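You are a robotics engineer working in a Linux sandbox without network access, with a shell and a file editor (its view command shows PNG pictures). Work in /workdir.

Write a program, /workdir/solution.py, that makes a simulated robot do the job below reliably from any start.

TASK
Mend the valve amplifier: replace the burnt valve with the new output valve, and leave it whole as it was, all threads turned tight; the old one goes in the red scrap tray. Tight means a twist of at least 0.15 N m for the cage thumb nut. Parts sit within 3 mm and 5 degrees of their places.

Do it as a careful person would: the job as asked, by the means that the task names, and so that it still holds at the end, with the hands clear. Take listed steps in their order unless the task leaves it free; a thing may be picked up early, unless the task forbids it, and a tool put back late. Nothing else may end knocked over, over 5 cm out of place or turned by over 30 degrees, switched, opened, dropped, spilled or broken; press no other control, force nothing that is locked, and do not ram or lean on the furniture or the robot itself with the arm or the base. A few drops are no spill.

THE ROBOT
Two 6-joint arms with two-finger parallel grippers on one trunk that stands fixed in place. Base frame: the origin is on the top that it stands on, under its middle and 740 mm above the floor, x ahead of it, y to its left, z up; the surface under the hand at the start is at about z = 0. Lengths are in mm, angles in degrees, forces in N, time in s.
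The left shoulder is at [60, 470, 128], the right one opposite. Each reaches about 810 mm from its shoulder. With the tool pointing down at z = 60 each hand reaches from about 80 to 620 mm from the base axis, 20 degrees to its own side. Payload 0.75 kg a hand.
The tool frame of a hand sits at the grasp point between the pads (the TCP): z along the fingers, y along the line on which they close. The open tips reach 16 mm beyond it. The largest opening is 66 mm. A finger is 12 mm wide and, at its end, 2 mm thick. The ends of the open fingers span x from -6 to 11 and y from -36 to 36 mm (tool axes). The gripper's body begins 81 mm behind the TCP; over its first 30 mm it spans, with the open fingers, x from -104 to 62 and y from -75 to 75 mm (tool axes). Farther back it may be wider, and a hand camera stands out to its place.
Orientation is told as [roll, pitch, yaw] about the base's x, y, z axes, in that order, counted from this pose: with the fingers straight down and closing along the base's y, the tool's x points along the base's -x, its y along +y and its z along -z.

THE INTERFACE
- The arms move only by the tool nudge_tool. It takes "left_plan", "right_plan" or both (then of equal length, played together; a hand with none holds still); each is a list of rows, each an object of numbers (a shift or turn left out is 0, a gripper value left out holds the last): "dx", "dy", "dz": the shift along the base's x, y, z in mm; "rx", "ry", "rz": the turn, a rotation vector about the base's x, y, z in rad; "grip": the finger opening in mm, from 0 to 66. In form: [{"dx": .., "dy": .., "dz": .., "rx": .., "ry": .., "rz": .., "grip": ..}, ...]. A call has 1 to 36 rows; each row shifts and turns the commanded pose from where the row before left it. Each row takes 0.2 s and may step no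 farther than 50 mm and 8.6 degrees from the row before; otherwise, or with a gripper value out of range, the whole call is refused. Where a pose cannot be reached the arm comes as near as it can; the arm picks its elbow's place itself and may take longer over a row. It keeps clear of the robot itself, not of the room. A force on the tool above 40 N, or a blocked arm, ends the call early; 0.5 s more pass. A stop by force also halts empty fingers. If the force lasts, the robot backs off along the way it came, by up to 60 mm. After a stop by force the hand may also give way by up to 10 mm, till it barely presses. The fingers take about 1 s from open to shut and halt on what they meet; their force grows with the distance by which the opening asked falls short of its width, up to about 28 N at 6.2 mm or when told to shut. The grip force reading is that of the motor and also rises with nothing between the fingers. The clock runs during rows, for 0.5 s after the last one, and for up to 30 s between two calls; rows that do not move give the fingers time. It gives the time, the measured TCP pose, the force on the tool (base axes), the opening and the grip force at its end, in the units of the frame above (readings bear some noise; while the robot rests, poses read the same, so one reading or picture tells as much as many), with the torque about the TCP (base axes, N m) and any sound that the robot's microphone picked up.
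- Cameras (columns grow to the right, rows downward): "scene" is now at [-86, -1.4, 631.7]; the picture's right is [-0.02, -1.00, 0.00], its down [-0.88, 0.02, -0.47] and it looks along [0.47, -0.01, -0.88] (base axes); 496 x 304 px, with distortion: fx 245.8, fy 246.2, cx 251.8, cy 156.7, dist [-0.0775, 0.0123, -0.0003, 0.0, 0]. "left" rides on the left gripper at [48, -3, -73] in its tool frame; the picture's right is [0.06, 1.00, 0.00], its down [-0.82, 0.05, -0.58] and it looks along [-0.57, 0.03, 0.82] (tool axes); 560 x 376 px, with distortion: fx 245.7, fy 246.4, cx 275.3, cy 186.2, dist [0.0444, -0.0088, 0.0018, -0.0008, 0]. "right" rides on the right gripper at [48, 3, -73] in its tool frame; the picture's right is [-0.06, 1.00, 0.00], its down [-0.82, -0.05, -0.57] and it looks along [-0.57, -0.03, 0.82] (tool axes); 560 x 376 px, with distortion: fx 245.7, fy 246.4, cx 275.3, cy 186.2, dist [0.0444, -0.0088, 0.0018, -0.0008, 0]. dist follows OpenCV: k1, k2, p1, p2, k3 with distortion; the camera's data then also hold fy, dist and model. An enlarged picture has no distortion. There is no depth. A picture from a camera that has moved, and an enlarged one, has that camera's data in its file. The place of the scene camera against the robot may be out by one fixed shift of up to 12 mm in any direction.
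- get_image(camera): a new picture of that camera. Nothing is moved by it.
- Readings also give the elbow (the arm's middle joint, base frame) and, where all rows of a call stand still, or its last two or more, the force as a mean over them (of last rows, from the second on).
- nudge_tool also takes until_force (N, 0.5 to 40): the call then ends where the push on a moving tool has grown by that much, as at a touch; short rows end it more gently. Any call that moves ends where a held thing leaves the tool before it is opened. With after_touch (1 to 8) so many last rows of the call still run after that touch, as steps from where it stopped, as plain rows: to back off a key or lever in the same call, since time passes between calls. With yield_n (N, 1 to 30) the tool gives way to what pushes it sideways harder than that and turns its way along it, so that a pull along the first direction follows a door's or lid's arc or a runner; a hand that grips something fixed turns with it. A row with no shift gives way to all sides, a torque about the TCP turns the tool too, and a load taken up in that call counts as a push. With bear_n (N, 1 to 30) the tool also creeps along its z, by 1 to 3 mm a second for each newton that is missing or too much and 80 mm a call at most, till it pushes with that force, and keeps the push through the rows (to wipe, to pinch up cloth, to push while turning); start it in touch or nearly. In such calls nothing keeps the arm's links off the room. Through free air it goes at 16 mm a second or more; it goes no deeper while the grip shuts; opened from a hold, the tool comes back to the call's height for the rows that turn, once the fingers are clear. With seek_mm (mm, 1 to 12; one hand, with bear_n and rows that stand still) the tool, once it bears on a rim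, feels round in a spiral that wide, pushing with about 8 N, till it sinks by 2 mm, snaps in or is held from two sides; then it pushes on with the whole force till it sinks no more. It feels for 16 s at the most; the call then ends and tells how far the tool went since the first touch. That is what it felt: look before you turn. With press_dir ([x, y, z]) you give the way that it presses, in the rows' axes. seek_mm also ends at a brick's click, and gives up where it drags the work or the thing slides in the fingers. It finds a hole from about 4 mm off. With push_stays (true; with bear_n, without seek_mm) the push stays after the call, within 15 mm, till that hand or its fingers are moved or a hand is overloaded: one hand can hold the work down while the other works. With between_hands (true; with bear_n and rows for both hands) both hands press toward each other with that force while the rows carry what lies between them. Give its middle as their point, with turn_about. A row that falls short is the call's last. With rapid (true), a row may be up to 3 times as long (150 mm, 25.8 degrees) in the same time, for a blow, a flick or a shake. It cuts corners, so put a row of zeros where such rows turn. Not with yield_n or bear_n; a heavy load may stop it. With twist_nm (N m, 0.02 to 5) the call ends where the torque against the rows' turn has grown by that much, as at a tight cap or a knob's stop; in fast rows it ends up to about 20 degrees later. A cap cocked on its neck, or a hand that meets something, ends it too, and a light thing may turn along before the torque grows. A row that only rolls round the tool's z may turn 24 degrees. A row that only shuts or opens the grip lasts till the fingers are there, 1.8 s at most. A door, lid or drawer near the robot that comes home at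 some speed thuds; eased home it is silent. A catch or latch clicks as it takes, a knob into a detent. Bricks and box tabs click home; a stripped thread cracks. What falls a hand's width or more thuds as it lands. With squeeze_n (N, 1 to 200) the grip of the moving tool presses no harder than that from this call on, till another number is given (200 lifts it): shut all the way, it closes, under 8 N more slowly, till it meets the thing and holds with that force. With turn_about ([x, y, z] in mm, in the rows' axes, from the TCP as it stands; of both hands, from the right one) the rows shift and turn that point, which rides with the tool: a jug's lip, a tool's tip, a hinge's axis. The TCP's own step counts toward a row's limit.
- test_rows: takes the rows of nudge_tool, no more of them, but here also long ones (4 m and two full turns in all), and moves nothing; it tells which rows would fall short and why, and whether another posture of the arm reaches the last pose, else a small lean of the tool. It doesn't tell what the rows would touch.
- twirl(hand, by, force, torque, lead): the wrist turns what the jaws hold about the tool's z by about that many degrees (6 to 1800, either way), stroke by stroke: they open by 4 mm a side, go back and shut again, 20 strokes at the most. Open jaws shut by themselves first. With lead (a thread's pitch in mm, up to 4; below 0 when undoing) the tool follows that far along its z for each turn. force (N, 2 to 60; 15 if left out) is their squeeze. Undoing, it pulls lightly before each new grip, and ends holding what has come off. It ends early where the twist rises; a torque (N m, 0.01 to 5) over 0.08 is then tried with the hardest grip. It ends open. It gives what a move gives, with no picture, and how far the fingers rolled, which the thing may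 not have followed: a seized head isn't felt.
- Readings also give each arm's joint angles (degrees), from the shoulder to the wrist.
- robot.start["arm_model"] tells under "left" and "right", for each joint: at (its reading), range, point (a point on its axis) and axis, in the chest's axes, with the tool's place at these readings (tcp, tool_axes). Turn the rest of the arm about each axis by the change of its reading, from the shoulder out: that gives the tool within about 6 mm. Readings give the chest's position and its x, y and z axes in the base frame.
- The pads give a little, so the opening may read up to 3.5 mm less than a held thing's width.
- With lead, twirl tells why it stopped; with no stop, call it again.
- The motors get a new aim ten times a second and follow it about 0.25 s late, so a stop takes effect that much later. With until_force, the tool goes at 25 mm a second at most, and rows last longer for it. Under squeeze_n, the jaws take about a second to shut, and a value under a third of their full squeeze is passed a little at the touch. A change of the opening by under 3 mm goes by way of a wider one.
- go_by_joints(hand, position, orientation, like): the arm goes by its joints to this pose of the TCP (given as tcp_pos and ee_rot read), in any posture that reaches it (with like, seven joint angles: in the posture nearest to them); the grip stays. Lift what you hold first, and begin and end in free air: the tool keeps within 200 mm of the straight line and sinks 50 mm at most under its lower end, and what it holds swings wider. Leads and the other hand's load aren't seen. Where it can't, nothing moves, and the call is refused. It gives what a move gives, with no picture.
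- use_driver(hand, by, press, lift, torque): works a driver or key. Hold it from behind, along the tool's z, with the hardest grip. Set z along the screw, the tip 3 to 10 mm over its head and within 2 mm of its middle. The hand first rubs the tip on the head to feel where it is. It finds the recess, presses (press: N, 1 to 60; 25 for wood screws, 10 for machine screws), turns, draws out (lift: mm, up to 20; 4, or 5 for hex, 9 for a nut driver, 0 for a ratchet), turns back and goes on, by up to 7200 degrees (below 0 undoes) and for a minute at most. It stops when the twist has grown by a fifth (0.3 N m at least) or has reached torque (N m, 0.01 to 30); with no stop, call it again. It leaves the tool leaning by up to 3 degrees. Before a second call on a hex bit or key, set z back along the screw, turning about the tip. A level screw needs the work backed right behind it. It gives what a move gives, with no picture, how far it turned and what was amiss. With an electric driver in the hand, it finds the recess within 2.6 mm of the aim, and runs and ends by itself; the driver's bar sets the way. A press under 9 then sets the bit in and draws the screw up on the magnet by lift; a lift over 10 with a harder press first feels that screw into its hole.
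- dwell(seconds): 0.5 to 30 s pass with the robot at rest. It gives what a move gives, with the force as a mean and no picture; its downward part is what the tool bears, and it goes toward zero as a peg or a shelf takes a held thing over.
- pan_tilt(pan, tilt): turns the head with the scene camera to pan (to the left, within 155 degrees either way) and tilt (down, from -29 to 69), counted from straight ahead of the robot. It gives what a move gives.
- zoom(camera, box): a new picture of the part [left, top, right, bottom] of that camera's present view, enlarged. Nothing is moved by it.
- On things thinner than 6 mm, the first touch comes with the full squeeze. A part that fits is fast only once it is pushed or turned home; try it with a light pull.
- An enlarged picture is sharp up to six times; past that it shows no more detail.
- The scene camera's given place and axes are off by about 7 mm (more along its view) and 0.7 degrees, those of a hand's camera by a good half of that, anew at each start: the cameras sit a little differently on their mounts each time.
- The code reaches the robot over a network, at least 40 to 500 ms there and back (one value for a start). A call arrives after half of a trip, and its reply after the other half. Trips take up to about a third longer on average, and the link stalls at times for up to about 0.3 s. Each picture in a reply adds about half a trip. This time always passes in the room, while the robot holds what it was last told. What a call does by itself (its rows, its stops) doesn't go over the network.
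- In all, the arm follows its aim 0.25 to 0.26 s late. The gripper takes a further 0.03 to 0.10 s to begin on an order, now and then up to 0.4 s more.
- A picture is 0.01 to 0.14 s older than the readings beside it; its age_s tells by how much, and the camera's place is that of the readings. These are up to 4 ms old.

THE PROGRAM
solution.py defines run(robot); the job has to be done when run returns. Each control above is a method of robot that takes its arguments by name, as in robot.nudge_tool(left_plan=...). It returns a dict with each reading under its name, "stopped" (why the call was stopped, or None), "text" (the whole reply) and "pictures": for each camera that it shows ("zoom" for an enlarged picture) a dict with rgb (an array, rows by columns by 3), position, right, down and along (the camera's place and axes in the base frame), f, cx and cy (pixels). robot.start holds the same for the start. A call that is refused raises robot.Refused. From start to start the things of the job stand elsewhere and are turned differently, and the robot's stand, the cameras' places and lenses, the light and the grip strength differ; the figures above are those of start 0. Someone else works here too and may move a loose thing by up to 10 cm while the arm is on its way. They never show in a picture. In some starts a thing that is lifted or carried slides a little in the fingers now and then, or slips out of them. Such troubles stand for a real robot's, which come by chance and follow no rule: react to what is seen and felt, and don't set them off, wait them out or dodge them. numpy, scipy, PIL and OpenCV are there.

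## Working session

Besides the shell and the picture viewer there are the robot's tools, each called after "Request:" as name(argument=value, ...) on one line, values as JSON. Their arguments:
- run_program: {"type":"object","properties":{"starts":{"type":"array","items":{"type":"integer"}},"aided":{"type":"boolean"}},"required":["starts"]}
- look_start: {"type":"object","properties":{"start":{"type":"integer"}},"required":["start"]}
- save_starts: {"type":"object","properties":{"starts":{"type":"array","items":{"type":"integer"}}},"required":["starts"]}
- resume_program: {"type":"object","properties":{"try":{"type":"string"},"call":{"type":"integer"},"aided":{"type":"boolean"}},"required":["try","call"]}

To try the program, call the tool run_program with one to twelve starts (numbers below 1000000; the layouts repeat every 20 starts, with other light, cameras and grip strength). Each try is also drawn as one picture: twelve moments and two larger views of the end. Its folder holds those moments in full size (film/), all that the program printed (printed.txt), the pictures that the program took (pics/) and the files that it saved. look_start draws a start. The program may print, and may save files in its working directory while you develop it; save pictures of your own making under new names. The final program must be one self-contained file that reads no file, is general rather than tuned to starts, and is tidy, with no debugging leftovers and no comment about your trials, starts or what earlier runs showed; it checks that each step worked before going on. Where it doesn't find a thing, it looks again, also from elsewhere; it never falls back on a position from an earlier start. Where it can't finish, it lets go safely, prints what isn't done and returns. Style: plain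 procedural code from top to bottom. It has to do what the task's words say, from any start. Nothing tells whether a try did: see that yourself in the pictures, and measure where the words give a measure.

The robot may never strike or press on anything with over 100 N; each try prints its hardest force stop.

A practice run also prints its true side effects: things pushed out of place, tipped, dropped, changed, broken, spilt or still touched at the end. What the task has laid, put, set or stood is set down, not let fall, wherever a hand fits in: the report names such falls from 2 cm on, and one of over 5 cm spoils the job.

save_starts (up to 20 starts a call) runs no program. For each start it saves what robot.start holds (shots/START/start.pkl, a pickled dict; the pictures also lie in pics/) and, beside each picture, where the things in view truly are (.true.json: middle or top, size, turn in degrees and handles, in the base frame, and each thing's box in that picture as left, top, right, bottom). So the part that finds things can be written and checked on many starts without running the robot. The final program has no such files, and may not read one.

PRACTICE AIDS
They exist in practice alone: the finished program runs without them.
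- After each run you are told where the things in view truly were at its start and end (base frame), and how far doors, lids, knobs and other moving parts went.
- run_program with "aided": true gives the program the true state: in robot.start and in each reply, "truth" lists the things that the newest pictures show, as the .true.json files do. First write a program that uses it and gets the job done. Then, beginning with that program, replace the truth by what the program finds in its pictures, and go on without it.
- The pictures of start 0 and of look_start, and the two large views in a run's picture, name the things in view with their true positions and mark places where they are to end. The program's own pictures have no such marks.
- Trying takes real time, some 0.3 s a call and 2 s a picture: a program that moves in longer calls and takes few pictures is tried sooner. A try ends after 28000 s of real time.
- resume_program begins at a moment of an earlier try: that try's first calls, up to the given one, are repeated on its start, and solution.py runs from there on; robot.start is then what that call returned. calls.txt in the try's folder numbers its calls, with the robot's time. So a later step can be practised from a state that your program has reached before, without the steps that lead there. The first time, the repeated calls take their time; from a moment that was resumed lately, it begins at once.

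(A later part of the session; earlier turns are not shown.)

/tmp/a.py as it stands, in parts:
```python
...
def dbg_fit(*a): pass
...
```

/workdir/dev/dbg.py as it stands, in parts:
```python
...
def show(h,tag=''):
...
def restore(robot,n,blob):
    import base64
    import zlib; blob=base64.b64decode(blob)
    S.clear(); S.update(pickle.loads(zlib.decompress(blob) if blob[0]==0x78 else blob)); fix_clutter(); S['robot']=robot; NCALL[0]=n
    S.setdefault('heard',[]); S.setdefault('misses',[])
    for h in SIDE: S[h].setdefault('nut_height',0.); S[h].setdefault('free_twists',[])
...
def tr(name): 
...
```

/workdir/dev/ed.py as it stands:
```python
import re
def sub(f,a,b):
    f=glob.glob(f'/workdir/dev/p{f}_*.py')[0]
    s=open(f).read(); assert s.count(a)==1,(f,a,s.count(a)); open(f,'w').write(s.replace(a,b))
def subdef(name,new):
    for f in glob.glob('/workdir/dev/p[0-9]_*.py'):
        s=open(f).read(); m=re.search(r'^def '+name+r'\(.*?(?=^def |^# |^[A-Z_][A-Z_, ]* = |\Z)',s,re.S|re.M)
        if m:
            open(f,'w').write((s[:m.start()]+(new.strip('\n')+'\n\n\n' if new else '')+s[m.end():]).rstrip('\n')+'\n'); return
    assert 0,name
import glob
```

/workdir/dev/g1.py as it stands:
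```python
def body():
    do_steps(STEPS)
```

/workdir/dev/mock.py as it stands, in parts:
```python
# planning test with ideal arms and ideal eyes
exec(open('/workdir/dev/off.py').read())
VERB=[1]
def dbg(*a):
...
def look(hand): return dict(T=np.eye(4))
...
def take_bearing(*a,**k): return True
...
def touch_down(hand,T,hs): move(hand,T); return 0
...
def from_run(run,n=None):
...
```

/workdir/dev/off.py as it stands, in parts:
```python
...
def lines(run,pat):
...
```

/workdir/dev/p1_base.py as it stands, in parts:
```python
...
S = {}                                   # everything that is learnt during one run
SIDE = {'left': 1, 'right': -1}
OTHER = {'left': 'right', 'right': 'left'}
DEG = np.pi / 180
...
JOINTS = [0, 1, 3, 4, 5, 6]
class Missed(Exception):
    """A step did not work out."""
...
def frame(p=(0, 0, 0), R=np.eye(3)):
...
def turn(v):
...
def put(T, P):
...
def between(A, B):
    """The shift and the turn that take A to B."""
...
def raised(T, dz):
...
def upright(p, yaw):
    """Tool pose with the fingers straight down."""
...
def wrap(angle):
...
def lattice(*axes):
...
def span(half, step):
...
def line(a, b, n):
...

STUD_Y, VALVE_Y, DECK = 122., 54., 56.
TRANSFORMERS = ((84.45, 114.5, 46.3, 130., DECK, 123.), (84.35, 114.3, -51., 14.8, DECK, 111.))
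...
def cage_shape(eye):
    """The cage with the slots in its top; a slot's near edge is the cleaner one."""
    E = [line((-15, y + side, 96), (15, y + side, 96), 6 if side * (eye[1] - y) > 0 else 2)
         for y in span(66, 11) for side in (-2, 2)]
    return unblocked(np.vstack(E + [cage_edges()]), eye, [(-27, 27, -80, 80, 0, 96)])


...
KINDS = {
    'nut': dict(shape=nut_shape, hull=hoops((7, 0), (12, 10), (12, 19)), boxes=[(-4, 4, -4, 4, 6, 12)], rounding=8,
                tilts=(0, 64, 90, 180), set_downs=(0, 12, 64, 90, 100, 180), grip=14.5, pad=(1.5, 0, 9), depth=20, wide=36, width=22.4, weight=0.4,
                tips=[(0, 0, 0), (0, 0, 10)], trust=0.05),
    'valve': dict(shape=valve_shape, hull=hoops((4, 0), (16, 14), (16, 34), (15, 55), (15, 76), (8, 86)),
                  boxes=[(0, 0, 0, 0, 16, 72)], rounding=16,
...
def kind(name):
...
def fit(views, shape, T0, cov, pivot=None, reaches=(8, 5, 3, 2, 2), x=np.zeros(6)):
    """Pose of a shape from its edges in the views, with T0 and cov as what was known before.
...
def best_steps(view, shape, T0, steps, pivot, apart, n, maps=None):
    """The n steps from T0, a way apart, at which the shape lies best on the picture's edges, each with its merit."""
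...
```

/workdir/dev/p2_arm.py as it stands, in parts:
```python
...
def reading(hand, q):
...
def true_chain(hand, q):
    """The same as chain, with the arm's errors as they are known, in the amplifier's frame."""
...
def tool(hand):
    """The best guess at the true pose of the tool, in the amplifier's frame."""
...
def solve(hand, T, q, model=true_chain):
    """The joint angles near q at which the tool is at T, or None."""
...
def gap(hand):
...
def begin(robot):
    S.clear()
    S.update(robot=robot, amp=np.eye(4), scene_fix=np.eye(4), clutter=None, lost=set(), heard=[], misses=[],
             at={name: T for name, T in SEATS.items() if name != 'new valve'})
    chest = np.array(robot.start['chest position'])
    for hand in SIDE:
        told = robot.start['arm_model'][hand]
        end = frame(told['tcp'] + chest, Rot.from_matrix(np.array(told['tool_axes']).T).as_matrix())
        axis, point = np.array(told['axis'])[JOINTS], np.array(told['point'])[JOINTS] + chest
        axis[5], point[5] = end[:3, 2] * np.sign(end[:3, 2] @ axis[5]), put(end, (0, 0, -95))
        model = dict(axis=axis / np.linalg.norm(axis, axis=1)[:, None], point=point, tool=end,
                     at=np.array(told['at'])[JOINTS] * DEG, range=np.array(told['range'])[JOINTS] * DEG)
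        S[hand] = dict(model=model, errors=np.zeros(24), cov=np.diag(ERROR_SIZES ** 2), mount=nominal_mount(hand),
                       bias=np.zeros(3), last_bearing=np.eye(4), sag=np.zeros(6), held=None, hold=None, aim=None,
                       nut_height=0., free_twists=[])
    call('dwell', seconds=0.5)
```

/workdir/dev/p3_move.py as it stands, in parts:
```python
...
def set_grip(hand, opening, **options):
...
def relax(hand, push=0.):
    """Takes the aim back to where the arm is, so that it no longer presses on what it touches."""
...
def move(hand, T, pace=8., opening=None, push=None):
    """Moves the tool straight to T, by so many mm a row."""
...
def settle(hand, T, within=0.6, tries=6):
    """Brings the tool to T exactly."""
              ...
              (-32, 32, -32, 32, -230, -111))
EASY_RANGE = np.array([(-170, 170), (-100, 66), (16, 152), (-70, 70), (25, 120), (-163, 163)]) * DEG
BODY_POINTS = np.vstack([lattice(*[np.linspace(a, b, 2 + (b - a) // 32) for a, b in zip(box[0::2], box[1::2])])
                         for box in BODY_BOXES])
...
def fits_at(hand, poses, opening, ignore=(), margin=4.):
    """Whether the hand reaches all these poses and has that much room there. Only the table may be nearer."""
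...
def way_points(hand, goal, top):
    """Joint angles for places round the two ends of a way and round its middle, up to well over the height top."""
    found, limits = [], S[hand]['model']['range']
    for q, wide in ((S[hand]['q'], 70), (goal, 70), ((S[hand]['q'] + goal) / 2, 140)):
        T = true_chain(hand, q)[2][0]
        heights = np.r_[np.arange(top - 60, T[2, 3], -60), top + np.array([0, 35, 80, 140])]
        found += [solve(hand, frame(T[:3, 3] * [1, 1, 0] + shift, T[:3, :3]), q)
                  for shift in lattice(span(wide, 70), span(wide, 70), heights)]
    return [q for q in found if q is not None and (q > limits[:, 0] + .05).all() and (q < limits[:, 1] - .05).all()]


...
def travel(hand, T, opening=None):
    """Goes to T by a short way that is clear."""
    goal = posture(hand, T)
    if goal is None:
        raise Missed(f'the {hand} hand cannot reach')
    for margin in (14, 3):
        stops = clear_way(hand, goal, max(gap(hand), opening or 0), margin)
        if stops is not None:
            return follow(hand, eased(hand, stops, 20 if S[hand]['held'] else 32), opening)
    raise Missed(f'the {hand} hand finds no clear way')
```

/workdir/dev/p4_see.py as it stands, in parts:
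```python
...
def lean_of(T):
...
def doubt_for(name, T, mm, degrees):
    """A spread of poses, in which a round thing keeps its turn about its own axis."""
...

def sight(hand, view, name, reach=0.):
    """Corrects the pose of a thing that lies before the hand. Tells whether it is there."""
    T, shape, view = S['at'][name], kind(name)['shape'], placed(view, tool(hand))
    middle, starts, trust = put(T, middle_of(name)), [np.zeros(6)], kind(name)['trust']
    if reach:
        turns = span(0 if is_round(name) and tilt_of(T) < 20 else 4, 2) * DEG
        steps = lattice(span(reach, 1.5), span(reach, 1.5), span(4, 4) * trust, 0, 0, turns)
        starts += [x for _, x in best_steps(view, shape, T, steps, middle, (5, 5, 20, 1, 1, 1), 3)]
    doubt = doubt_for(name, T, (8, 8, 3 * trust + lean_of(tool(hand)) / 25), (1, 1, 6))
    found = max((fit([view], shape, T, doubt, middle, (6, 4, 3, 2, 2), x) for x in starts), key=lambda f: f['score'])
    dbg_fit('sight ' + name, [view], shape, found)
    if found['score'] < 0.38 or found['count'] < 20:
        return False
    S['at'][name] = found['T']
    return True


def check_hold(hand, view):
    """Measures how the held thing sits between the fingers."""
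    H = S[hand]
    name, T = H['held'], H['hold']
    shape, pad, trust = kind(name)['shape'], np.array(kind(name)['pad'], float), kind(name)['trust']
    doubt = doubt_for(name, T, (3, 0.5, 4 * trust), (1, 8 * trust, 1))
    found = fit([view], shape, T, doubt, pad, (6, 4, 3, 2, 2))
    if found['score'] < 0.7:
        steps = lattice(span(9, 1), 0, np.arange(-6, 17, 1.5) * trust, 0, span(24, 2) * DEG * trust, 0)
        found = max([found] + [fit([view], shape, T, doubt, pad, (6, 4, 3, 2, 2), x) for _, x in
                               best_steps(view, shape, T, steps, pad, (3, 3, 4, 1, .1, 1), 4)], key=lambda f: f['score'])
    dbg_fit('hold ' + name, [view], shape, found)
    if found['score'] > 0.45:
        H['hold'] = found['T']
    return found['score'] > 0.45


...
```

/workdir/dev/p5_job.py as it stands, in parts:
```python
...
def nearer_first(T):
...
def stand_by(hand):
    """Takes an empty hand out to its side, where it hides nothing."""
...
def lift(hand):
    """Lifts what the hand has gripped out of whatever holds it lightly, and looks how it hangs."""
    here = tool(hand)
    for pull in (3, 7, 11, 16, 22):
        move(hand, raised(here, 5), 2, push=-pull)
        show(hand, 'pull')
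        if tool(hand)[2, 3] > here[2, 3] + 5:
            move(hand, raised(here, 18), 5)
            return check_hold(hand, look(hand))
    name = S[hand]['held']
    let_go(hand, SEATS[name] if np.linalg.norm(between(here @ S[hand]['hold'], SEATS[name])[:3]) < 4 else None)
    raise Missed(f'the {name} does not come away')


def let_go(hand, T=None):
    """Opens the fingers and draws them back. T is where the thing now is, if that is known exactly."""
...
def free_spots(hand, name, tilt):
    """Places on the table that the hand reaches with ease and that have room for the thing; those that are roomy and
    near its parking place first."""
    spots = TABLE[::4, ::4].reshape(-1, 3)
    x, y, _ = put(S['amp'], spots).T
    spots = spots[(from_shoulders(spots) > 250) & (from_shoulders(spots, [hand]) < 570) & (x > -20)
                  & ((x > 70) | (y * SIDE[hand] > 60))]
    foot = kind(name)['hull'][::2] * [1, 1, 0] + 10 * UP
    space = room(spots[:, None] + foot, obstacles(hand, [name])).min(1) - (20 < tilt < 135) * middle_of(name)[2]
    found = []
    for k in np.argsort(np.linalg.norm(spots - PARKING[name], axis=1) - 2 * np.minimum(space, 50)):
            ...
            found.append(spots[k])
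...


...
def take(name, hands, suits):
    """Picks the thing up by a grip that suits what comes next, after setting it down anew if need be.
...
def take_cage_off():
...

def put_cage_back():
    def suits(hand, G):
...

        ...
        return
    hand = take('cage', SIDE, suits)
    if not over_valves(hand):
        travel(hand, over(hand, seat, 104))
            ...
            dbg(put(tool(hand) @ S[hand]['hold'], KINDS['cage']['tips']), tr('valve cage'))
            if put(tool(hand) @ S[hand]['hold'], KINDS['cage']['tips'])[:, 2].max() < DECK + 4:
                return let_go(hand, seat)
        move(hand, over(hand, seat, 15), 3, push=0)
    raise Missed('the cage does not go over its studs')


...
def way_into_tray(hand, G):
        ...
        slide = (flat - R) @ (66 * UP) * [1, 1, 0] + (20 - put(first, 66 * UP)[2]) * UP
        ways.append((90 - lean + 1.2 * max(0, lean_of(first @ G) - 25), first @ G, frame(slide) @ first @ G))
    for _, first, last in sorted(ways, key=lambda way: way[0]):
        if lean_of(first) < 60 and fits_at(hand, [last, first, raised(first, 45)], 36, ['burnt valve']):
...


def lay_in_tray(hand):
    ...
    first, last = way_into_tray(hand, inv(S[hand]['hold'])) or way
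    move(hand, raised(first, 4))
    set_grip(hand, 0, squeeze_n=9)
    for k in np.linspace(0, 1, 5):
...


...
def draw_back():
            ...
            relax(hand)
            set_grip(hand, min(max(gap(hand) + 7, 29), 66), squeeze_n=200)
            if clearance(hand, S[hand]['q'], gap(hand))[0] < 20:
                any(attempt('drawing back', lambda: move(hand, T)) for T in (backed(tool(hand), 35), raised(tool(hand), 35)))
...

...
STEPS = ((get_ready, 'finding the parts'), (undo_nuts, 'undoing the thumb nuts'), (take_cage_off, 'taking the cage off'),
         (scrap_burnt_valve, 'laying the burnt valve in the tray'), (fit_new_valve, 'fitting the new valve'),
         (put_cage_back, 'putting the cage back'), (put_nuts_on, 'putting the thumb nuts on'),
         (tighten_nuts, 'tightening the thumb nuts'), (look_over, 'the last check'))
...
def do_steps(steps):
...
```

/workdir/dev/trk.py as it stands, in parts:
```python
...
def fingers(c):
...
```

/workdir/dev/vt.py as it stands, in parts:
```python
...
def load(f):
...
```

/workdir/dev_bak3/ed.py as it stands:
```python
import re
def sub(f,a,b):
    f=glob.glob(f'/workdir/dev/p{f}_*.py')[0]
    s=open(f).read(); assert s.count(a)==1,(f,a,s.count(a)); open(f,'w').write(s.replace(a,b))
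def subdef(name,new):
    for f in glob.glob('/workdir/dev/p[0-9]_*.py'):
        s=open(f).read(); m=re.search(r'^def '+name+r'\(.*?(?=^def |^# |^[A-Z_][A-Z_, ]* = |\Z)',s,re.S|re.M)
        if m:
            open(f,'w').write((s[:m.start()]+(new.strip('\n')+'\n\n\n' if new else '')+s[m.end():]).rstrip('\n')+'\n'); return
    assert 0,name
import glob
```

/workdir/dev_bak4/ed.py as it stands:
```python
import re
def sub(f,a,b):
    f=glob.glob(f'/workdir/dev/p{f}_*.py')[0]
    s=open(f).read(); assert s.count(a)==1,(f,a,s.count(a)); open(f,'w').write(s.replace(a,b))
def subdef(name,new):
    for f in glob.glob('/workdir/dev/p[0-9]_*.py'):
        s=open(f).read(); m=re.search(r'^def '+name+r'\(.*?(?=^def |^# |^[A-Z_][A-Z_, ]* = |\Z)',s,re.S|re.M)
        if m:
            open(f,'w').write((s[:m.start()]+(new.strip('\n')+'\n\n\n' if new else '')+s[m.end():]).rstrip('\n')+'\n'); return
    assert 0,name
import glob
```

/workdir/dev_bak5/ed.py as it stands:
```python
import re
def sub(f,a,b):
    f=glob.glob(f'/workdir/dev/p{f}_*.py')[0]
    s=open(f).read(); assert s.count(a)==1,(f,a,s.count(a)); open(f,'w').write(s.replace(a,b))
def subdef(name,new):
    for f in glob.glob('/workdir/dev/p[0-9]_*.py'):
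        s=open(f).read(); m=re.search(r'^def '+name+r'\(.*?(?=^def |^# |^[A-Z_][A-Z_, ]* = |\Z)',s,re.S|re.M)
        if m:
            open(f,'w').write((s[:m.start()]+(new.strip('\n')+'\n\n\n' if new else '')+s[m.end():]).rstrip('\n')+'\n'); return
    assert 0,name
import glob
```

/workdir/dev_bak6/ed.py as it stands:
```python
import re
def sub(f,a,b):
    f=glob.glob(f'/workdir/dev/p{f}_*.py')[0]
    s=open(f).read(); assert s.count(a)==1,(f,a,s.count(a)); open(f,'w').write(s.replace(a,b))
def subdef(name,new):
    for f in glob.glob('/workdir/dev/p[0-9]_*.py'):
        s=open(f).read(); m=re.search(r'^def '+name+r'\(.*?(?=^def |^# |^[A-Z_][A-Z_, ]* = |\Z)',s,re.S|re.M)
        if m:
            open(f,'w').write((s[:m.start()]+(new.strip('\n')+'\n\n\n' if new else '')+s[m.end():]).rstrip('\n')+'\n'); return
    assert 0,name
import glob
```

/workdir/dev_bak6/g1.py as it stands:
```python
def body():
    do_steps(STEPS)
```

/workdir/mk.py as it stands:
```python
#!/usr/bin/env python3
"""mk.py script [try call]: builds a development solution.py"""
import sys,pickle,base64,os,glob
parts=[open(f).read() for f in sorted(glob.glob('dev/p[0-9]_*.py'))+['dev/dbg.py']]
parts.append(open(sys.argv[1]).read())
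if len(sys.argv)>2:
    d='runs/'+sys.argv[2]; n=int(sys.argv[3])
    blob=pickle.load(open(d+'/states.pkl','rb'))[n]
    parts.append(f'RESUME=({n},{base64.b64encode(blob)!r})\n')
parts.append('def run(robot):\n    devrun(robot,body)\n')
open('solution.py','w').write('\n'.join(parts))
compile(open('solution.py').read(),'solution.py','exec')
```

```bash
cd /workdir; cat > /tmp/e.py <<'E'
import glob
exec(open('/workdir/dev/ed.py').read())
sub(3,"""EASY_RANGE = np.array([(-170, 170), (-100, 66), (16, 152), (-70, 70), (25, 120), (-163, 163)]) * DEG
""","""EASY_RANGE = np.array([(-170, 170), (-100, 66), (33, 152), (-70, 70), (25, 120), (-163, 163)]) * DEG
FULL_RANGE = np.array([(-174, 174), (-103, 69), (18, 160), (-80, 80), (15, 125), (-173, 173)]) * DEG
""")
subdef('posture','''
def posture(hand, T, limits=EASY_RANGE):
    """Joint angles within the limits that bring the tool to T; or None."""
    arm, q = S[hand]['model'], np.array([0, 15, 75, 0, 90, 0]) * DEG
    out, was = put(S['amp'] @ T, (0, 0, -200)) - arm['point'][1], reading(hand, q)[:3, 3] - arm['point'][1]
    if not 230 < np.linalg.norm(out) < 615:
        return None
    q[0] = arm['axis'][0, 2] * wrap((np.arctan2(out[1], out[0]) - np.arctan2(was[1], was[0])) / DEG) * DEG
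    axes, _, now = (part[0] for part in true_chain(hand, q))
    q[5] = np.arctan2(axes[5] @ np.cross(now[:3, 1], T[:3, 1]), now[:3, 1] @ T[:3, 1])
    q = solve(hand, T, q)
    if q is None:
        return None
    q[5] = wrap(q[5] / DEG) * DEG
    return q if (np.clip(q, *limits.T) == q).all() else None
''')
sub(3,"    goal = posture(hand, T)\n","    goal = posture(hand, T, FULL_RANGE)\n")
sub(3,"found, limits = [], S[hand]['model']['range']","found = []")
sub(3,"return [q for q in found if q is not None and (q > limits[:, 0] + .05).all() and (q < limits[:, 1] - .05).all()]",
      "return [q for q in found if q is not None and (np.clip(q, *FULL_RANGE.T) == q).all()]")
sub(2,"""tool=end,
                     at=np.array(told['at'])[JOINTS] * DEG, range=np.array(told['range'])[JOINTS] * DEG)""","""tool=end,
                     at=np.array(told['at'])[JOINTS] * DEG)""")
# cage slots
sub(1,"""         for y in span(66, 11) for side in (-2, 2)]
""","""         for y in span(66, SLOT_PITCH) for side in (-2, 2)]
    E += [line((-22, y, 96), (22, y, 96), 14) for y in (-80.1, 80.1)]
""")
sub(1,"STUD_Y, VALVE_Y, DECK = 122., 54., 56.","STUD_Y, VALVE_Y, DECK, SLOT_PITCH = 122., 54., 56., 11.")
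sub(4,'''def sight(hand, view, name, reach=0.):''','''def best_fit(view, name, T, doubt, pivot, starts):
    """The best fit of the thing from these steps off T. The cage also fits fairly well when it is off by a slot."""
    def best_of(steps):
        return max((fit([view], kind(name)['shape'], T, doubt, pivot, (6, 4, 3, 2, 2), x) for x in steps),
                   key=lambda f: f['score'])

    found = best_of(starts)
    while name == 'cage':
        slot = np.r_[SLOT_PITCH * found['T'][:3, 1], 0, 0, 0]
        other = best_of([found['x'] + slot, found['x'] - slot])
        if other['score'] < found['score'] + 0.02:
            break
        found = other
    return found


def sight(hand, view, name, reach=0.):''')
sub(4,"found = max((fit([view], shape, T, doubt, middle, (6, 4, 3, 2, 2), x) for x in starts), key=lambda f: f['score'])","found = best_fit(view, name, T, doubt, middle, starts)")
subdef('check_hold','''
def check_hold(hand, view):
    """Measures how the held thing sits between the fingers."""
    H = S[hand]
    name, T, starts = H['held'], H['hold'], [np.zeros(6)]
    shape, pad, trust = kind(name)['shape'], np.array(kind(name)['pad'], float), kind(name)['trust']
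    doubt = doubt_for(name, T, (3, 0.5, 4 * trust), (1, 8 * trust, 1))
    found = best_fit(view, name, T, doubt, pad, starts)
    if found['score'] < 0.7:
        steps = lattice(span(9, 1), 0, np.arange(-6, 17, 1.5) * trust, 0, span(24, 2) * DEG * trust, 0)
        starts += [x for _, x in best_steps(view, shape, T, steps, pad, (3, 3, 4, 1, .1, 1), 4)]
        found = best_fit(view, name, T, doubt, pad, starts)
    dbg_fit('hold ' + name, [view], shape, found)
    if found['score'] > 0.35 + 0.1 * trust:
        H['hold'] = found['T']
''')
# tray
sub(5,"""        ways.append((90 - lean + 1.2 * max(0, lean_of(first @ G) - 25), first @ G, frame(slide) @ first @ G))
""","""        swing = np.linalg.norm(between(tool(hand), first @ G)[3:]) / DEG * bool(S[hand]['held'])
        cost = 90 - lean + 1.2 * max(0, lean_of(first @ G) - 25) + swing / 15
        ways.append((cost, first @ G, frame(slide) @ first @ G))
""")
sub(5,"""    move(hand, raised(first, 4))
""","""    if np.linalg.norm(between(tool(hand), first)[3:]) > 15 * DEG:
        travel(hand, raised(first, 45))
    move(hand, raised(first, 4))
""")
sub(5,"""            set_grip(hand, min(max(gap(hand) + 7, 29), 66), squeeze_n=200)
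""","""            if S['now'][hand + '_grip_force'] > 5:
                set_grip(hand, min(max(gap(hand) + 7, 29), 66))
""")
E
python3 /tmp/e.py; grep -n "check_hold" dev/p*.py | grep -v "^.*def "; grep -n "heard" dev/p*.py; python3 - <<'E'
import pickle
L=pickle.load(open('/workdir/runs/028_start100/log.pkl','rb'))
print(L[140][2]['text'])
E
grep -h "heard" runs/0*/dbg.txt | grep ">>" | sed 's/.*heard/heard/' | sort | uniq -c
```

```text
dev/p5_job.py:119:            return check_hold(hand, look(hand))
dev/p5_job.py:146:        check_hold(hand, view)
dev/p5_job.py:427:            check_hold(hand, look(hand))
dev/p5_job.py:466:        check_hold(hand, view)
dev/p5_job.py:554:        check_hold(hand, look(hand))
dev/p5_job.py:563:            check_hold(hand, look(hand))
dev/p2_arm.py:64:    S['heard'] += [row for row in reply['text'].splitlines() if row.startswith('heard')]
dev/p2_arm.py:160:    S.update(robot=robot, amp=np.eye(4), scene_fix=np.eye(4), clutter=None, lost=set(), heard=[], misses=[],
dev/p5_job.py:558:        S['heard'].clear()
dev/p5_job.py:565:            dbg('above', above, S['heard'], tr('output valve'))
dev/p5_job.py:566:            if above < (4 if 'snap' in ' '.join(S['heard']) else 1.5):
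time: 367.0
left_tcp_pos: [259.1, 349.3, 261.1]
left_ee_rot: [2.9, 1.1, -63.6]
left_force: [0.2, -0.3, 0.2]
left_mean force: [1.14, -0.12, -0.01]
left_ft_torque: [0.01, 0.01, -0.05]
left_finger_gap: 28.7
left_grip_force: 0.1
left_joint angles: [33.9, -23.9, 0.0, 107.4, -3.1, 96.0, -30.1]
left_elbow: [4.7, 508.0, 428.5]
right_tcp_pos: [257.8, 41.1, 125.3]
right_ee_rot: [1.5, 6.5, -88.4]
right_force: [3.5, 6.6, 7.7]
right_mean force: [1.81, 2.45, 5.13]
right_ft_torque: [-0.2, 0.24, -0.01]
right_finger_gap: 27.3
right_grip_force: 33.0
right_joint angles: [68.4, 36.2, 0.0, 55.9, 1.2, 81.3, 156.8]
right_elbow: [141.7, -256.3, 333.8]
right joints allow a turn about the tool's z of: [10.0, -330.0]
chest position: [0.1, -0.0, 127.9]
chest axes: [[1.0, 0.0, 0.0001], [0.0, 1.0, 0.0], [-0.0001, 0.0, 1.0]]
head pan, tilt: [0.0, 62.0]
heard: pop
      3 heard: pop / stops so far: 1, the hardest at 47 N | STOPPED None
     36 heard: pop | STOPPED None
      1 heard: snap / stops so far: 1, the hardest at 47 N | STOPPED None
     22 heard: snap | STOPPED None
      1 heard: thud | STOPPED None
```

```bash
cd /workdir; cat > /tmp/e.py <<'E'
import glob
exec(open('/workdir/dev/ed.py').read())
sub(2,"""    S['heard'] += [row for row in reply['text'].splitlines() if row.startswith('heard')]
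""","""    sounds = ' '.join(row for row in reply['text'].splitlines() if row.startswith('heard'))
    S['valves_out'] += sounds.count('pop') - sounds.count('snap')
""")
sub(2,"lost=set(), heard=[], misses=[],","lost=set(), misses=[], valves_out=0,")
sub(5,"        S['heard'].clear()\n","        out_before = S['valves_out']\n")
sub(5,"dbg('above', above, S['heard'], tr('output valve'))","dbg('above', above, S['valves_out'], tr('output valve'))")
sub(5,"if above < (4 if 'snap' in ' '.join(S['heard']) else 1.5):","if above < (4 if S['valves_out'] < out_before else 1.5):")
sub(5,'''def put_cage_back():''','''def press_valves_home():
    """A valve pops out of its socket and snaps into it. While a snap is owing, presses on the valves' tops."""
    for y in (0, VALVE_Y, -VALVE_Y):
        for lean, hand in itertools.product((0, 10, 20), nearer_first(frame((0, y, 0)))):
            T = upright((0, y, 143), -90 * SIDE[hand]) @ frame(R=turn((0, -lean * DEG, 0))) @ frame((-4, 0, -16))
            if S['valves_out'] > 0 and fits_at(hand, [raised(T, 12), raised(T, 30)], 0):
                stand_by(OTHER[hand])
                travel(hand, raised(T, 30), 3)
                if take_bearing(hand, look(hand)):
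                    settle(hand, raised(T, 10), 1)
                    touch_down(hand, T, (3, -2))
                    for push in (5, 10):
                        move(hand, T, 3, push=push)
                        show(hand, 'pressing home')
                    move(hand, raised(T, 30), push=0)
                break
    dbg('pressed', S['valves_out'], tr('output valve'), tr('rectifier valve'))
    S['valves_out'] = 0


def put_cage_back():''')
sub(5,"""    hand = take('cage', SIDE, suits)
    if not over""","""    if S['valves_out'] > 0:
        take_cage_off()
        press_valves_home()
    hand = take('cage', SIDE, suits)
    if not over""")
sub(5,"""            if put(tool(hand) @ S[hand]['hold'], KINDS['cage']['tips'])[:, 2].max() < DECK + 4:
                return let_go(hand, seat)
""","""            if S['valves_out'] > 0:
                raise Missed('the cage has loosened a valve')
            if put(tool(hand) @ S[hand]['hold'], KINDS['cage']['tips'])[:, 2].max() < DECK + 4:
                return let_go(hand, seat)
""")
for f in ('dev/off.py','dev/dbg.py'):
    s=open(f).read().replace("S.setdefault('heard',[])","S.setdefault('valves_out',0)"); open(f,'w').write(s)
E
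python3 /tmp/e.py; cat > /tmp/a.py <<'E'
exec(open('/workdir/dev/mock.py').read())
import os,sys,io,contextlib
VERB[0]=1
runs={}
for d in sorted(glob.glob('/workdir/runs/0*_start*')):
    r=os.path.basename(d)
    if int(r[:3])>=18 and os.path.exists(d+'/states.pkl') and os.path.exists(d+'/log.pkl') and os.path.exists(d+'/dbg.txt') and lines(r,'STEP undoing') and lines(r,'STEP finding'): runs[int(r.split('start')[1])%20]=r
print(sorted(runs))
for k in sorted(runs)[int(sys.argv[1])::2]:
    r=runs[k]; t=time.time(); buf=io.StringIO()
    with contextlib.redirect_stdout(buf):
        from_run(r); do_steps(STEPS[1:])
    o=buf.getvalue().splitlines()
    print(r,S['amp'][:2,3].round(),f'{time.time()-t:.0f}s',o[-1]); 
    for l in o:
        if l.startswith(('take burnt','take new','take cage','rearr','TROUB')): print('    ',l[:130])
E
(python3 /tmp/a.py 0 > /tmp/o0 2>&1 &  python3 /tmp/a.py 1 > /tmp/o1 2>&1; wait); cat /tmp/o0 /tmp/o1
```

```text
[0, 1, 2, 3, 4, 5, 6, 7, 8, 9, 10, 11, 12, 13, 14, 15, 16, 17, 18, 19]
028_start100 [265.  44.] 16s The amplifier is mended.
     take cage left [  0.    0.  149.5] tilt [0. 0.] yaw -90.0
     take burnt valve right [  0.    -2.87 130.62] tilt [10.  0.] yaw -90.0
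     take new valve right [-117.64 -232.48   73.97] tilt [ -0.15 -10.1 ] yaw -0.0
     take cage left [ 56.  340.   93.5] tilt [-0. -0.] yaw -90.0
027_start2 [196. 100.] 16s The amplifier is mended.
     take cage left [  0.    0.  149.5] tilt [0. 0.] yaw -90.0
     take burnt valve right [  0.    -4.15 130.  ] tilt [20.  0.] yaw -90.0
     take new valve left [-158.99   38.48   73.92] tilt [ 0.14 -0.01] yaw 0.0
     take cage left [136.  388.   93.5] tilt [ 0. -0.] yaw -90.0
028_start104 [207.  92.] 18s The amplifier is mended.
     take cage left [  0.    0.  149.5] tilt [0. 0.] yaw -90.0
     take burnt valve right [ -0.    -1.33 131.03] tilt [20. -0.] yaw 90.0
     take new valve left [-140.93   -6.51   73.96] tilt [0.15 0.  ] yaw 15.0
     take cage left [104.  340.   93.5] tilt [-0. -0.] yaw -90.0
028_start106 [257.  38.] 15s The amplifier is mended.
     take cage left [  0.    0.  149.5] tilt [0. 0.] yaw -90.0
     take burnt valve right [  0.    -2.87 130.62] tilt [10.  0.] yaw -90.0
     take new valve right [-150.79 -267.66   73.95] tilt [ -0.19 -10.03] yaw -0.0
     take cage left [ 56.  340.   93.5] tilt [-0. -0.] yaw -90.0
027_start8 [194.  49.] 14s The amplifier is mended.
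     take cage left [  0.    0.  149.5] tilt [0. 0.] yaw -90.0
     take burnt valve right [  0.   -1.5 131. ] tilt [0. 0.] yaw -90.0
     take new valve right [-196.75 -234.26   73.89] tilt [-0.13  0.03] yaw 0.0
     take cage left [104.  324.   93.5] tilt [-0. -0.] yaw -90.0
028_start110 [256.  61.] 13s The amplifier is mended.
     take cage left [  0.    0.  149.5] tilt [0. 0.] yaw -90.0
     take burnt valve right [  0.    -2.87 130.62] tilt [10.  0.] yaw -90.0
     take new valve left [-142.65   79.97   73.91] tilt [ 0.17 -0.06] yaw 0.0
     take cage left [ 56.  340.   93.5] tilt [-0. -0.] yaw -90.0
028_start112 [253.  46.] 15s The amplifier is mended.
     take cage left [  0.    0.  149.5] tilt [0. 0.] yaw -90.0
     take burnt valve right [  0.    -2.87 130.62] tilt [10.  0.] yaw -90.0
     take new valve right [-148.04 -241.22   74.01] tilt [ -0.15 -10.05] yaw -0.0
     take cage left [ 56.  340.   93.5] tilt [-0. -0.] yaw -90.0
028_start114 [254.  47.] 15s The amplifier is mended.
     take cage left [  0.    0.  149.5] tilt [0. 0.] yaw -90.0
     take burnt valve right [  0.    -2.87 130.62] tilt [10.  0.] yaw -90.0
     take new valve left [-208.73 -139.49   73.98] tilt [-0.    0.06] yaw -15.0
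     take cage left [ 56.  340.   93.5] tilt [-0. -0.] yaw -90.0
028_start116 [212. 105.] 16s The amplifier is mended.
     take cage left [  0.    0.  149.5] tilt [0. 0.] yaw -90.0
     take burnt valve right [  0.    -4.15 130.  ] tilt [20.  0.] yaw -90.0
     take new valve left [-115.82  -26.9    73.92] tilt [ 0.13 -0.11] yaw 0.0
     take cage left [120.  388.   93.5] tilt [ 0. -0.] yaw -90.0
027_start18 [248.  85.] 26s The amplifier is mended.
     take cage left [  0.    0.  149.5] tilt [0. 0.] yaw -90.0
     take burnt valve right [  0.    -4.15 130.  ] tilt [20.  0.] yaw -90.0
     rearrange new valve right [-140.   -203.57   17.6 ] tilt [86.86 14.54] yaw 99.5 tool [-150.31 -141.98   22.72] tilt [14.79  2.48] 
     rearrange new valve left [-98.78 -17.49  17.64] tilt [44.01 76.2 ] yaw 150.0 tool [-159.36   17.49   22.43] tilt [-20.   -34.64] y
     take new valve left [-104.    69.5   74. ] tilt [-0. -0.] yaw 90.0
     take cage left [ 72.  340.   93.5] tilt [-0. -0.] yaw -90.0
[0, 1, 2, 3, 4, 5, 6, 7, 8, 9, 10, 11, 12, 13, 14, 15, 16, 17, 18, 19]
028_start101 [253.  55.] 15s The amplifier is mended.
     take cage left [  0.    0.  149.5] tilt [0. 0.] yaw -90.0
     take burnt valve right [  0.    -2.87 130.62] tilt [10.  0.] yaw -90.0
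     take new valve left [-136.98   61.08   73.9 ] tilt [ 0.09 -0.06] yaw 0.0
     take cage left [ 56.  340.   93.5] tilt [-0. -0.] yaw -90.0
027_start3 [250.  39.] 13s The amplifier is mended.
     take cage left [  0.    0.  149.5] tilt [0. 0.] yaw -90.0
     take burnt valve right [  0.    -2.87 130.62] tilt [10.  0.] yaw -90.0
     take new valve left [-136.92  -41.75   73.9 ] tilt [ 0.05 -0.09] yaw 0.0
     take cage left [ 56.  340.   93.5] tilt [-0. -0.] yaw -90.0
028_start105 [256.  56.] 14s The amplifier is mended.
     take cage left [  0.    0.  149.5] tilt [0. 0.] yaw -90.0
     take burnt valve right [  0.    -2.87 130.62] tilt [10.  0.] yaw -90.0
     take new valve right [-161.13 -163.91   74.04] tilt [ 2.51 -9.73] yaw 15.0
     take cage left [ 56.  340.   93.5] tilt [-0. -0.] yaw -90.0
024_start7 [151.  -4.] 16s The amplifier is mended.
     take cage left [  0.    0.  149.5] tilt [0. 0.] yaw -90.0
     take burnt valve right [  0.     2.87 130.62] tilt [-10.   0.] yaw 90.0
     take new valve right [-110.32 -136.     73.89] tilt [-0.26 -0.45] yaw -0.0
     take cage left [120.  340.   93.5] tilt [-0. -0.] yaw -90.0
027_start9 [144.  54.] 17s The amplifier is mended.
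     take cage left [  0.    0.  149.5] tilt [0. 0.] yaw -90.0
     take burnt valve right [  0.     0.09 131.14] tilt [10. -0.] yaw 90.0
     take new valve left [-109.79   65.53   73.95] tilt [ 0.17 -0.04] yaw 0.0
     take cage left [168.  388.   93.5] tilt [-0. -0.] yaw -90.0
028_start111 [264.  50.] 15s The amplifier is mended.
     take cage left [  0.    0.  149.5] tilt [0. 0.] yaw -90.0
     take burnt valve right [  0.    -2.87 130.62] tilt [10.  0.] yaw -90.0
     take new valve left [-140.99  -60.82   73.93] tilt [ 0.01 -0.09] yaw 0.0
     take cage left [ 56.  340.   93.5] tilt [-0. -0.] yaw -90.0
024_start13 [243. 105.] 20s The amplifier is mended.
     take cage left [  0.    0.  149.5] tilt [0. 0.] yaw -90.0
     take burnt valve right [  0.    -4.15 130.  ] tilt [20.  0.] yaw -90.0
     take new valve left [-136.62 -214.71   74.09] tilt [-7.3  -7.59] yaw -45.0
     take cage left [ 88.  340.   93.5] tilt [-0. -0.] yaw -90.0
027_start15 [153. 100.] 16s The amplifier is mended.
     take cage left [  0.    0.  149.5] tilt [0. 0.] yaw -90.0
     take burnt valve right [  0.     0.09 131.14] tilt [10. -0.] yaw 90.0
     take new valve left [-87.96 -10.24  73.94] tilt [ 0.1  -0.06] yaw 0.0
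     take cage left [136.  484.   93.5] tilt [ 0. -0.] yaw -90.0
028_start117 [239.  38.] 15s The amplifier is mended.
     take cage left [  0.    0.  149.5] tilt [0. 0.] yaw -90.0
     take burnt valve right [  0.    -2.87 130.62] tilt [10.  0.] yaw -90.0
     take new valve right [-113.35 -211.05   74.01] tilt [ -0.17 -10.11] yaw -0.0
     take cage left [ 56.  340.   93.5] tilt [-0. -0.] yaw -90.0
028_start119 [151.  58.] 17s The amplifier is mended.
     take cage left [  0.    0.  149.5] tilt [0. 0.] yaw -90.0
     take burnt valve right [  0.    1.5 131. ] tilt [0. 0.] yaw 90.0
     take new valve right [-122.97 -166.4    73.98] tilt [-0.02  0.02] yaw 15.0
     take cage left [168.  388.   93.5] tilt [-0. -0.] yaw -90.0
```

```bash
cd /workdir; cat > dev/h3.py <<'E'
def body():
    S['valves_out']=1
    do_steps(STEPS[5:6])
    dbg(tr('output valve'), tr('rectifier valve'))
    print('\n'.join(l[:220] for l in OUT if 'press' in l or 'heard' in l or 'TROUB' in l or 'touched' in l or 'hold cage' in l or 'sight' in l))
E
./mk.py dev/h3.py 028_start112 226; sed -n 226,228p runs/028_start112/calls.txt | cut -c1-120
```

```text
226 490.8 s zoom
227 492.3 s get_image
228 492.7 s zoom
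```

Request:
resume_program(try="028_start112", call=226, aided=true)

```text
start 112: the program ran to its end; ended at 593 s after 66 calls; force stops 0; side effects: none; picture: runs/029_start112/film.png
truly, at the start (base frame, mm): valve cage middle [252.0, 50.0, 104.0], turned -90.0 degrees; output valve middle [252.0, 104.0, 100.0], turned -90.0 degrees; output valve middle [105.0, -190.0, 43.0], turned 177.0 degrees; rectifier valve middle [252.0, -4.0, 100.0], turned -90.0 degrees; cage thumb nut middle [252.0, 172.0, 68.0], turned -90.0 degrees; cage thumb nut middle [252.0, -72.0, 68.0], turned -90.0 degrees; burnt valve middle [252.0, 50.0, 100.0], turned -90.0 degrees; red scrap tray top [345.0, -225.0, 4.0], turned -90.0 degrees; amplifier chassis middle [293.0, 50.0, 62.0], turned -90.0 degrees; scrap tray middle [345.0, -225.0, 17.0], turned -90.0 degrees; valve holder middle [235.0, -270.0, 10.0], turned 0.0 degrees; leaflet middle [569.0, 173.0, 133.0], turned -76.0 degrees
truly, at the end (base frame, mm): valve cage middle [252.0, 50.0, 104.0], turned -90.0 degrees; output valve middle [252.0, 104.0, 100.0], turned -90.0 degrees; output valve middle [252.0, 50.0, 100.0], turned -90.0 degrees; rectifier valve middle [252.0, -4.0, 100.0], turned -90.0 degrees; cage thumb nut middle [225.0, 263.0, 10.0], turned 11.0 degrees; cage thumb nut middle [165.0, -138.0, 10.0], turned -34.0 degrees; burnt valve middle [348.0, -229.0, 19.0], turned 12.0 degrees; red scrap tray top [345.0, -225.0, 4.0], turned -90.0 degrees; amplifier chassis middle [293.0, 50.0, 62.0], turned -90.0 degrees; valve holder middle [235.0, -270.0, 10.0], turned 0.0 degrees; scrap tray middle [345.0, -225.0, 17.0], turned -90.0 degrees; leaflet middle [569.0, 173.0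, 133.0], turned -76.0 degrees
The amplifier is mended.
[237] touched left -2 [ 0.34  0.06 -0.09 -0.1  -0.04  0.14] [0.7, -2.9, 7.6]
[238] pressing home left t 508.00 [ -0.34  -4.06 159.09] tilt [0.1  0.04] yaw -90.1 F [1.2, -2.0, 4.5] T [-0.06, -0.13, 0.02] gap 3.30 gf 0.00 q6 -25.80
[239] pressing home left t 509.10 [ -0.34  -3.96 159.02] tilt [-0.1  -0.06] yaw -90.1 F [1.6, -4.6, 8.6] T [-0.06, -0.01, 0.04] gap 3.30 gf 0.10 q6 -25.80
[240]    >> nudge_tool heard: pop | STOPPED None
[246] touched left -2 [ 0.37 -0.   -0.19  0.21  0.1   0.07] [0.9, -3.1, 6.4]
[247] pressing home left t 520.10 [ -0.37  50.   159.19] tilt [-0.22 -0.1 ] yaw -90.1 F [-2.5, 3.1, 1.9] T [0.0, -0.1, -0.04] gap 3.30 gf 0.10 q6 -29.00
[248] pressing home left t 521.20 [ -0.27  49.9  159.15] tilt [-0.02 -0.01] yaw -90.1 F [-1.1, 2.4, 8.1] T [-0.05, -0.06, 0.05] gap 3.30 gf 0.20 q6 -28.90
[256]    >> nudge_tool heard: snap | STOPPED None
[256] touched left -2 [ 0.01 -0.57  0.01  0.03  0.04  0.08] [5.4, -10.7, 7.1]
[257] pressing home left t 534.60 [ -0.21 -57.13 159.07] tilt [0.07 0.06] yaw -90.1 F [-3.5, 8.7, -1.8] T [-0.11, 0.03, 0.01] gap 3.30 gf 0.00 q6 -23.30
[258] pressing home left t 535.80 [ -0.21 -57.23 159.06] tilt [0.17 0.06] yaw -90.1 F [-3.4, 8.2, 4.8] T [0.03, -0.07, -0.01] gap 3.80 gf 0.00 q6 -23.30
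[259] pressed 1 [([0.0, 54.0, 100.0], -90.0, 0), ([0.0, 0.0, 100.0], -90.0, 0)] [([0.0, -54.0, 100.0], -90.0, 0)]
[268] sight cage score 0.79 n 173 x [0.05 6.67 0.04] [-0.25  0.23 -0.03]
[270] sight cage score 0.89 n 175 x [-0.02  0.12  0.31] [ 0.13 -0.04 -0.01]
[275] hold cage score 0.86 n 162 x [-0.05 -0.08  0.14] [-0.04 -0.11 -0.08]
[277] hold cage score 0.86 n 162 x [ 0.09 -0.01  0.07] [-0.3   0.1   0.02]
[279] hold cage score 0.87 n 162 x [-0.07  0.02  0.  ] [-0.14  0.   -0.05]
[288] touched left -3 [ 0.34  0.26  0.25  0.23  0.04 -0.02] [1.6, -2.4, 2.9]
[289] hold cage score 0.86 n 162 x [-0.07 -0.01  0.04] [0.   0.09 0.01]
```

```bash
cd /workdir; cat > /tmp/e.py <<'E'
import glob
exec(open('/workdir/dev/ed.py').read())
subdef('press_valves_home','''
def press_on(top):
    """Presses on that point with the fingertips."""
    for lean, hand in itertools.product((0, 10, 20), nearer_first(frame(top))):
        T = upright(top, -90 * SIDE[hand]) @ frame(R=turn((0, -lean * DEG, 0))) @ frame((-4, 0, -16))
        if fits_at(hand, [raised(T, 12), raised(T, 30)], 3):
            stand_by(OTHER[hand])
            travel(hand, raised(T, 30), 3)
            if not take_bearing(hand, look(hand)):
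                raise Missed('the amplifier is not where it was')
            settle(hand, raised(T, 10), 1)
            touch_down(hand, T, (3, -2))
            move(hand, T, 3, push=8)
            show(hand, 'pressing home')
            relax(hand)
            relax(hand, -6)
            show(hand, 'pressing eased')
            return move(hand, raised(T, 30), push=0)


def press_valves_home():
    """A valve pops out of its socket and snaps into it. While a snap is owing, presses on one valve after the other."""
    for y in (VALVE_Y, -VALVE_Y, 0) * 3:
        if S['valves_out'] > 0:
            press_on((0, y, 143))
    dbg('pressed', S['valves_out'], tr('output valve'), tr('rectifier valve'))
    S['valves_out'] = 0
''')
E
python3 /tmp/e.py; cat > dev/h3.py <<'E'
def body():
    S['valves_out']=1
    for y in (54,0,-54)*3: press_on((0,y,143))
    dbg('press',S['valves_out'],tr('output valve'), tr('rectifier valve'))
    print('\n'.join(l[:150] for l in OUT if 'press' in l or 'heard' in l or 'TROUB' in l))
E
./mk.py dev/h3.py 028_start112 226
```

```text
(no output)
```

Request:
resume_program(try="028_start112", call=226, aided=true)

```text
start 112: the program ran to its end; ended at 605 s after 85 calls; force stops 0; side effects: none; picture: runs/030_start112/film.png
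truly, at the start (base frame, mm): valve cage middle [252.0, 50.0, 104.0], turned -90.0 degrees; output valve middle [252.0, 104.0, 100.0], turned -90.0 degrees; output valve middle [105.0, -190.0, 43.0], turned 177.0 degrees; rectifier valve middle [252.0, -4.0, 100.0], turned -90.0 degrees; cage thumb nut middle [252.0, 172.0, 68.0], turned -90.0 degrees; cage thumb nut middle [252.0, -72.0, 68.0], turned -90.0 degrees; burnt valve middle [252.0, 50.0, 100.0], turned -90.0 degrees; red scrap tray top [345.0, -225.0, 4.0], turned -90.0 degrees; amplifier chassis middle [293.0, 50.0, 62.0], turned -90.0 degrees; scrap tray middle [345.0, -225.0, 17.0], turned -90.0 degrees; valve holder middle [235.0, -270.0, 10.0], turned 0.0 degrees; leaflet middle [569.0, 173.0, 133.0], turned -76.0 degrees
truly, at the end (base frame, mm): valve cage middle [309.0, 389.0, 48.0], turned -90.0 degrees; output valve middle [252.0, 104.0, 100.0], turned -90.0 degrees; output valve middle [252.0, 50.0, 100.0], turned -90.0 degrees; rectifier valve middle [252.0, -4.0, 100.0], turned -90.0 degrees; cage thumb nut middle [225.0, 263.0, 10.0], turned 11.0 degrees; cage thumb nut middle [165.0, -138.0, 10.0], turned -34.0 degrees; burnt valve middle [348.0, -229.0, 19.0], turned 12.0 degrees; red scrap tray top [345.0, -225.0, 4.0], turned -90.0 degrees; amplifier chassis middle [293.0, 50.0, 62.0], turned -90.0 degrees; valve holder middle [235.0, -270.0, 10.0], turned 0.0 degrees; scrap tray middle [345.0, -225.0, 17.0], turned -90.0 degrees; leaflet middle [569.0, 173.0, 133.0], turned -76.0 degrees
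yaw -90.2 F [-1.3, 0.7, -2.8] T [-0.09, 0.0, -0.01] gap 3.30 gf 0.00 q6 -25
[249]    >> nudge_tool heard: snap | STOPPED None
[250] pressing home left t 523.80 [ -0.16 -57.46 158.98] tilt [0.13 0.06] yaw -90.0 F [-3.3, 11.9, 3.3] T [-0.07, -0.05, 0.1] gap 3.30 gf 0.10 q6 -23.
[252] pressing eased left t 525.70 [ -0.15 -56.65 159.83] tilt [0.43 0.16] yaw -90.0 F [-0.7, 1.4, -4.3] T [-0.08, -0.05, 0.02] gap 3.30 gf 0.00 q6 -2
[259] pressing home left t 536.80 [ -0.2   49.94 158.83] tilt [0.19 0.08] yaw -90.1 F [-3.9, 5.8, 5.2] T [-0.08, -0.1, -0.05] gap 3.30 gf 0.00 q6 -28.
[261] pressing eased left t 538.90 [ -0.2   50.34 159.02] tilt [0.29 0.08] yaw -90.1 F [0.2, -1.8, -2.3] T [-0.01, -0.02, 0.02] gap 3.30 gf 0.10 q6 -2
[268] pressing home left t 548.70 [  0.02  -4.17 158.74] tilt [-0.1   0.03] yaw -89.9 F [2.9, -8.0, 8.8] T [0.13, -0.03, -0.05] gap 3.30 gf 0.10 q6 -2
[269]    >> nudge_tool heard: pop | STOPPED None
[270] pressing eased left t 550.60 [ -0.38  -3.57 159.5 ] tilt [0.1  0.13] yaw -89.9 F [-0.3, 1.9, -4.5] T [-0.09, -0.03, -0.06] gap 3.30 gf 0.00 q6 -
[278] pressing home left t 561.20 [ -0.73 -58.11 159.06] tilt [0.07 0.03] yaw -90.0 F [-4.3, 9.6, 1.7] T [-0.08, -0.14, 0.06] gap 3.30 gf 0.10 q6 -23.
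[280] pressing eased left t 563.40 [ -0.62 -57.61 160.34] tilt [0.17 0.03] yaw -90.0 F [1.3, 0.5, -4.0] T [-0.05, -0.05, -0.01] gap 3.30 gf 0.10 q6 -2
[289] pressing home left t 576.80 [ -0.2   50.85 159.11] tilt [0.1  0.05] yaw -90.1 F [-3.5, 6.7, 7.1] T [-0.09, -0.01, -0.03] gap 3.30 gf 0.10 q6 -29
[291] pressing eased left t 578.70 [ -0.1   50.75 159.33] tilt [-0.    0.05] yaw -90.1 F [1.6, -3.3, -1.9] T [-0.07, -0.06, 0.03] gap 3.30 gf 0.00 q6 
[297]    >> nudge_tool heard: snap | STOPPED None
[298] pressing home left t 588.80 [ -0.27  -3.67 158.93] tilt [-0.21 -0.08] yaw -90.1 F [-4.1, 6.4, 5.3] T [-0.07, -0.01, 0.02] gap 3.30 gf 0.00 q6 -2
[300] pressing eased left t 590.70 [ -0.37  -3.27 158.99] tilt [-0.01  0.02] yaw -90.1 F [-0.5, 0.6, -4.6] T [-0.11, 0.01, -0.02] gap 3.30 gf 0.00 q6 
[308] pressing home left t 601.30 [ -0.22 -57.94 159.09] tilt [-0.2  -0.06] yaw -90.1 F [1.5, -2.8, 8.7] T [0.16, 0.1, -0.01] gap 3.30 gf 0.00 q6 -23.
[309]    >> nudge_tool heard: pop | STOPPED None
[310] pressing eased left t 603.30 [  0.18 -58.14 160.03] tilt [-0.4  -0.16] yaw -90.1 F [1.0, -3.2, -3.2] T [-0.03, -0.03, -0.03] gap 3.50 gf 0.00 q6
[311] press 1 [([0.0, 54.0, 100.0], -90.0, 0), ([0.0, 0.0, 100.0], -90.0, 0)] [([0.0, -54.0, 100.0], -90.0, 0)]
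```

```bash
cd /workdir; cat > /tmp/e.py <<'E'
import glob
exec(open('/workdir/dev/ed.py').read())
sub(5,"""            relax(hand)
            relax(hand, -6)
            show(hand, 'pressing eased')
""","""            relax(hand, -4)
""")
sub(5,"move(hand, T, 3, push=8)","move(hand, T, 3, push=5)")
sub(5,"""        if S['valves_out'] > 0:
            press_on((0, y, 143))
""","""        owing = S['valves_out']
        for again in range(3):
            if S['valves_out'] > (owing if again else 0):
                press_on((0, y, 143))
""")
E
python3 /tmp/e.py; ./mk.py dev/g1.py
```

```text
(no output)
```

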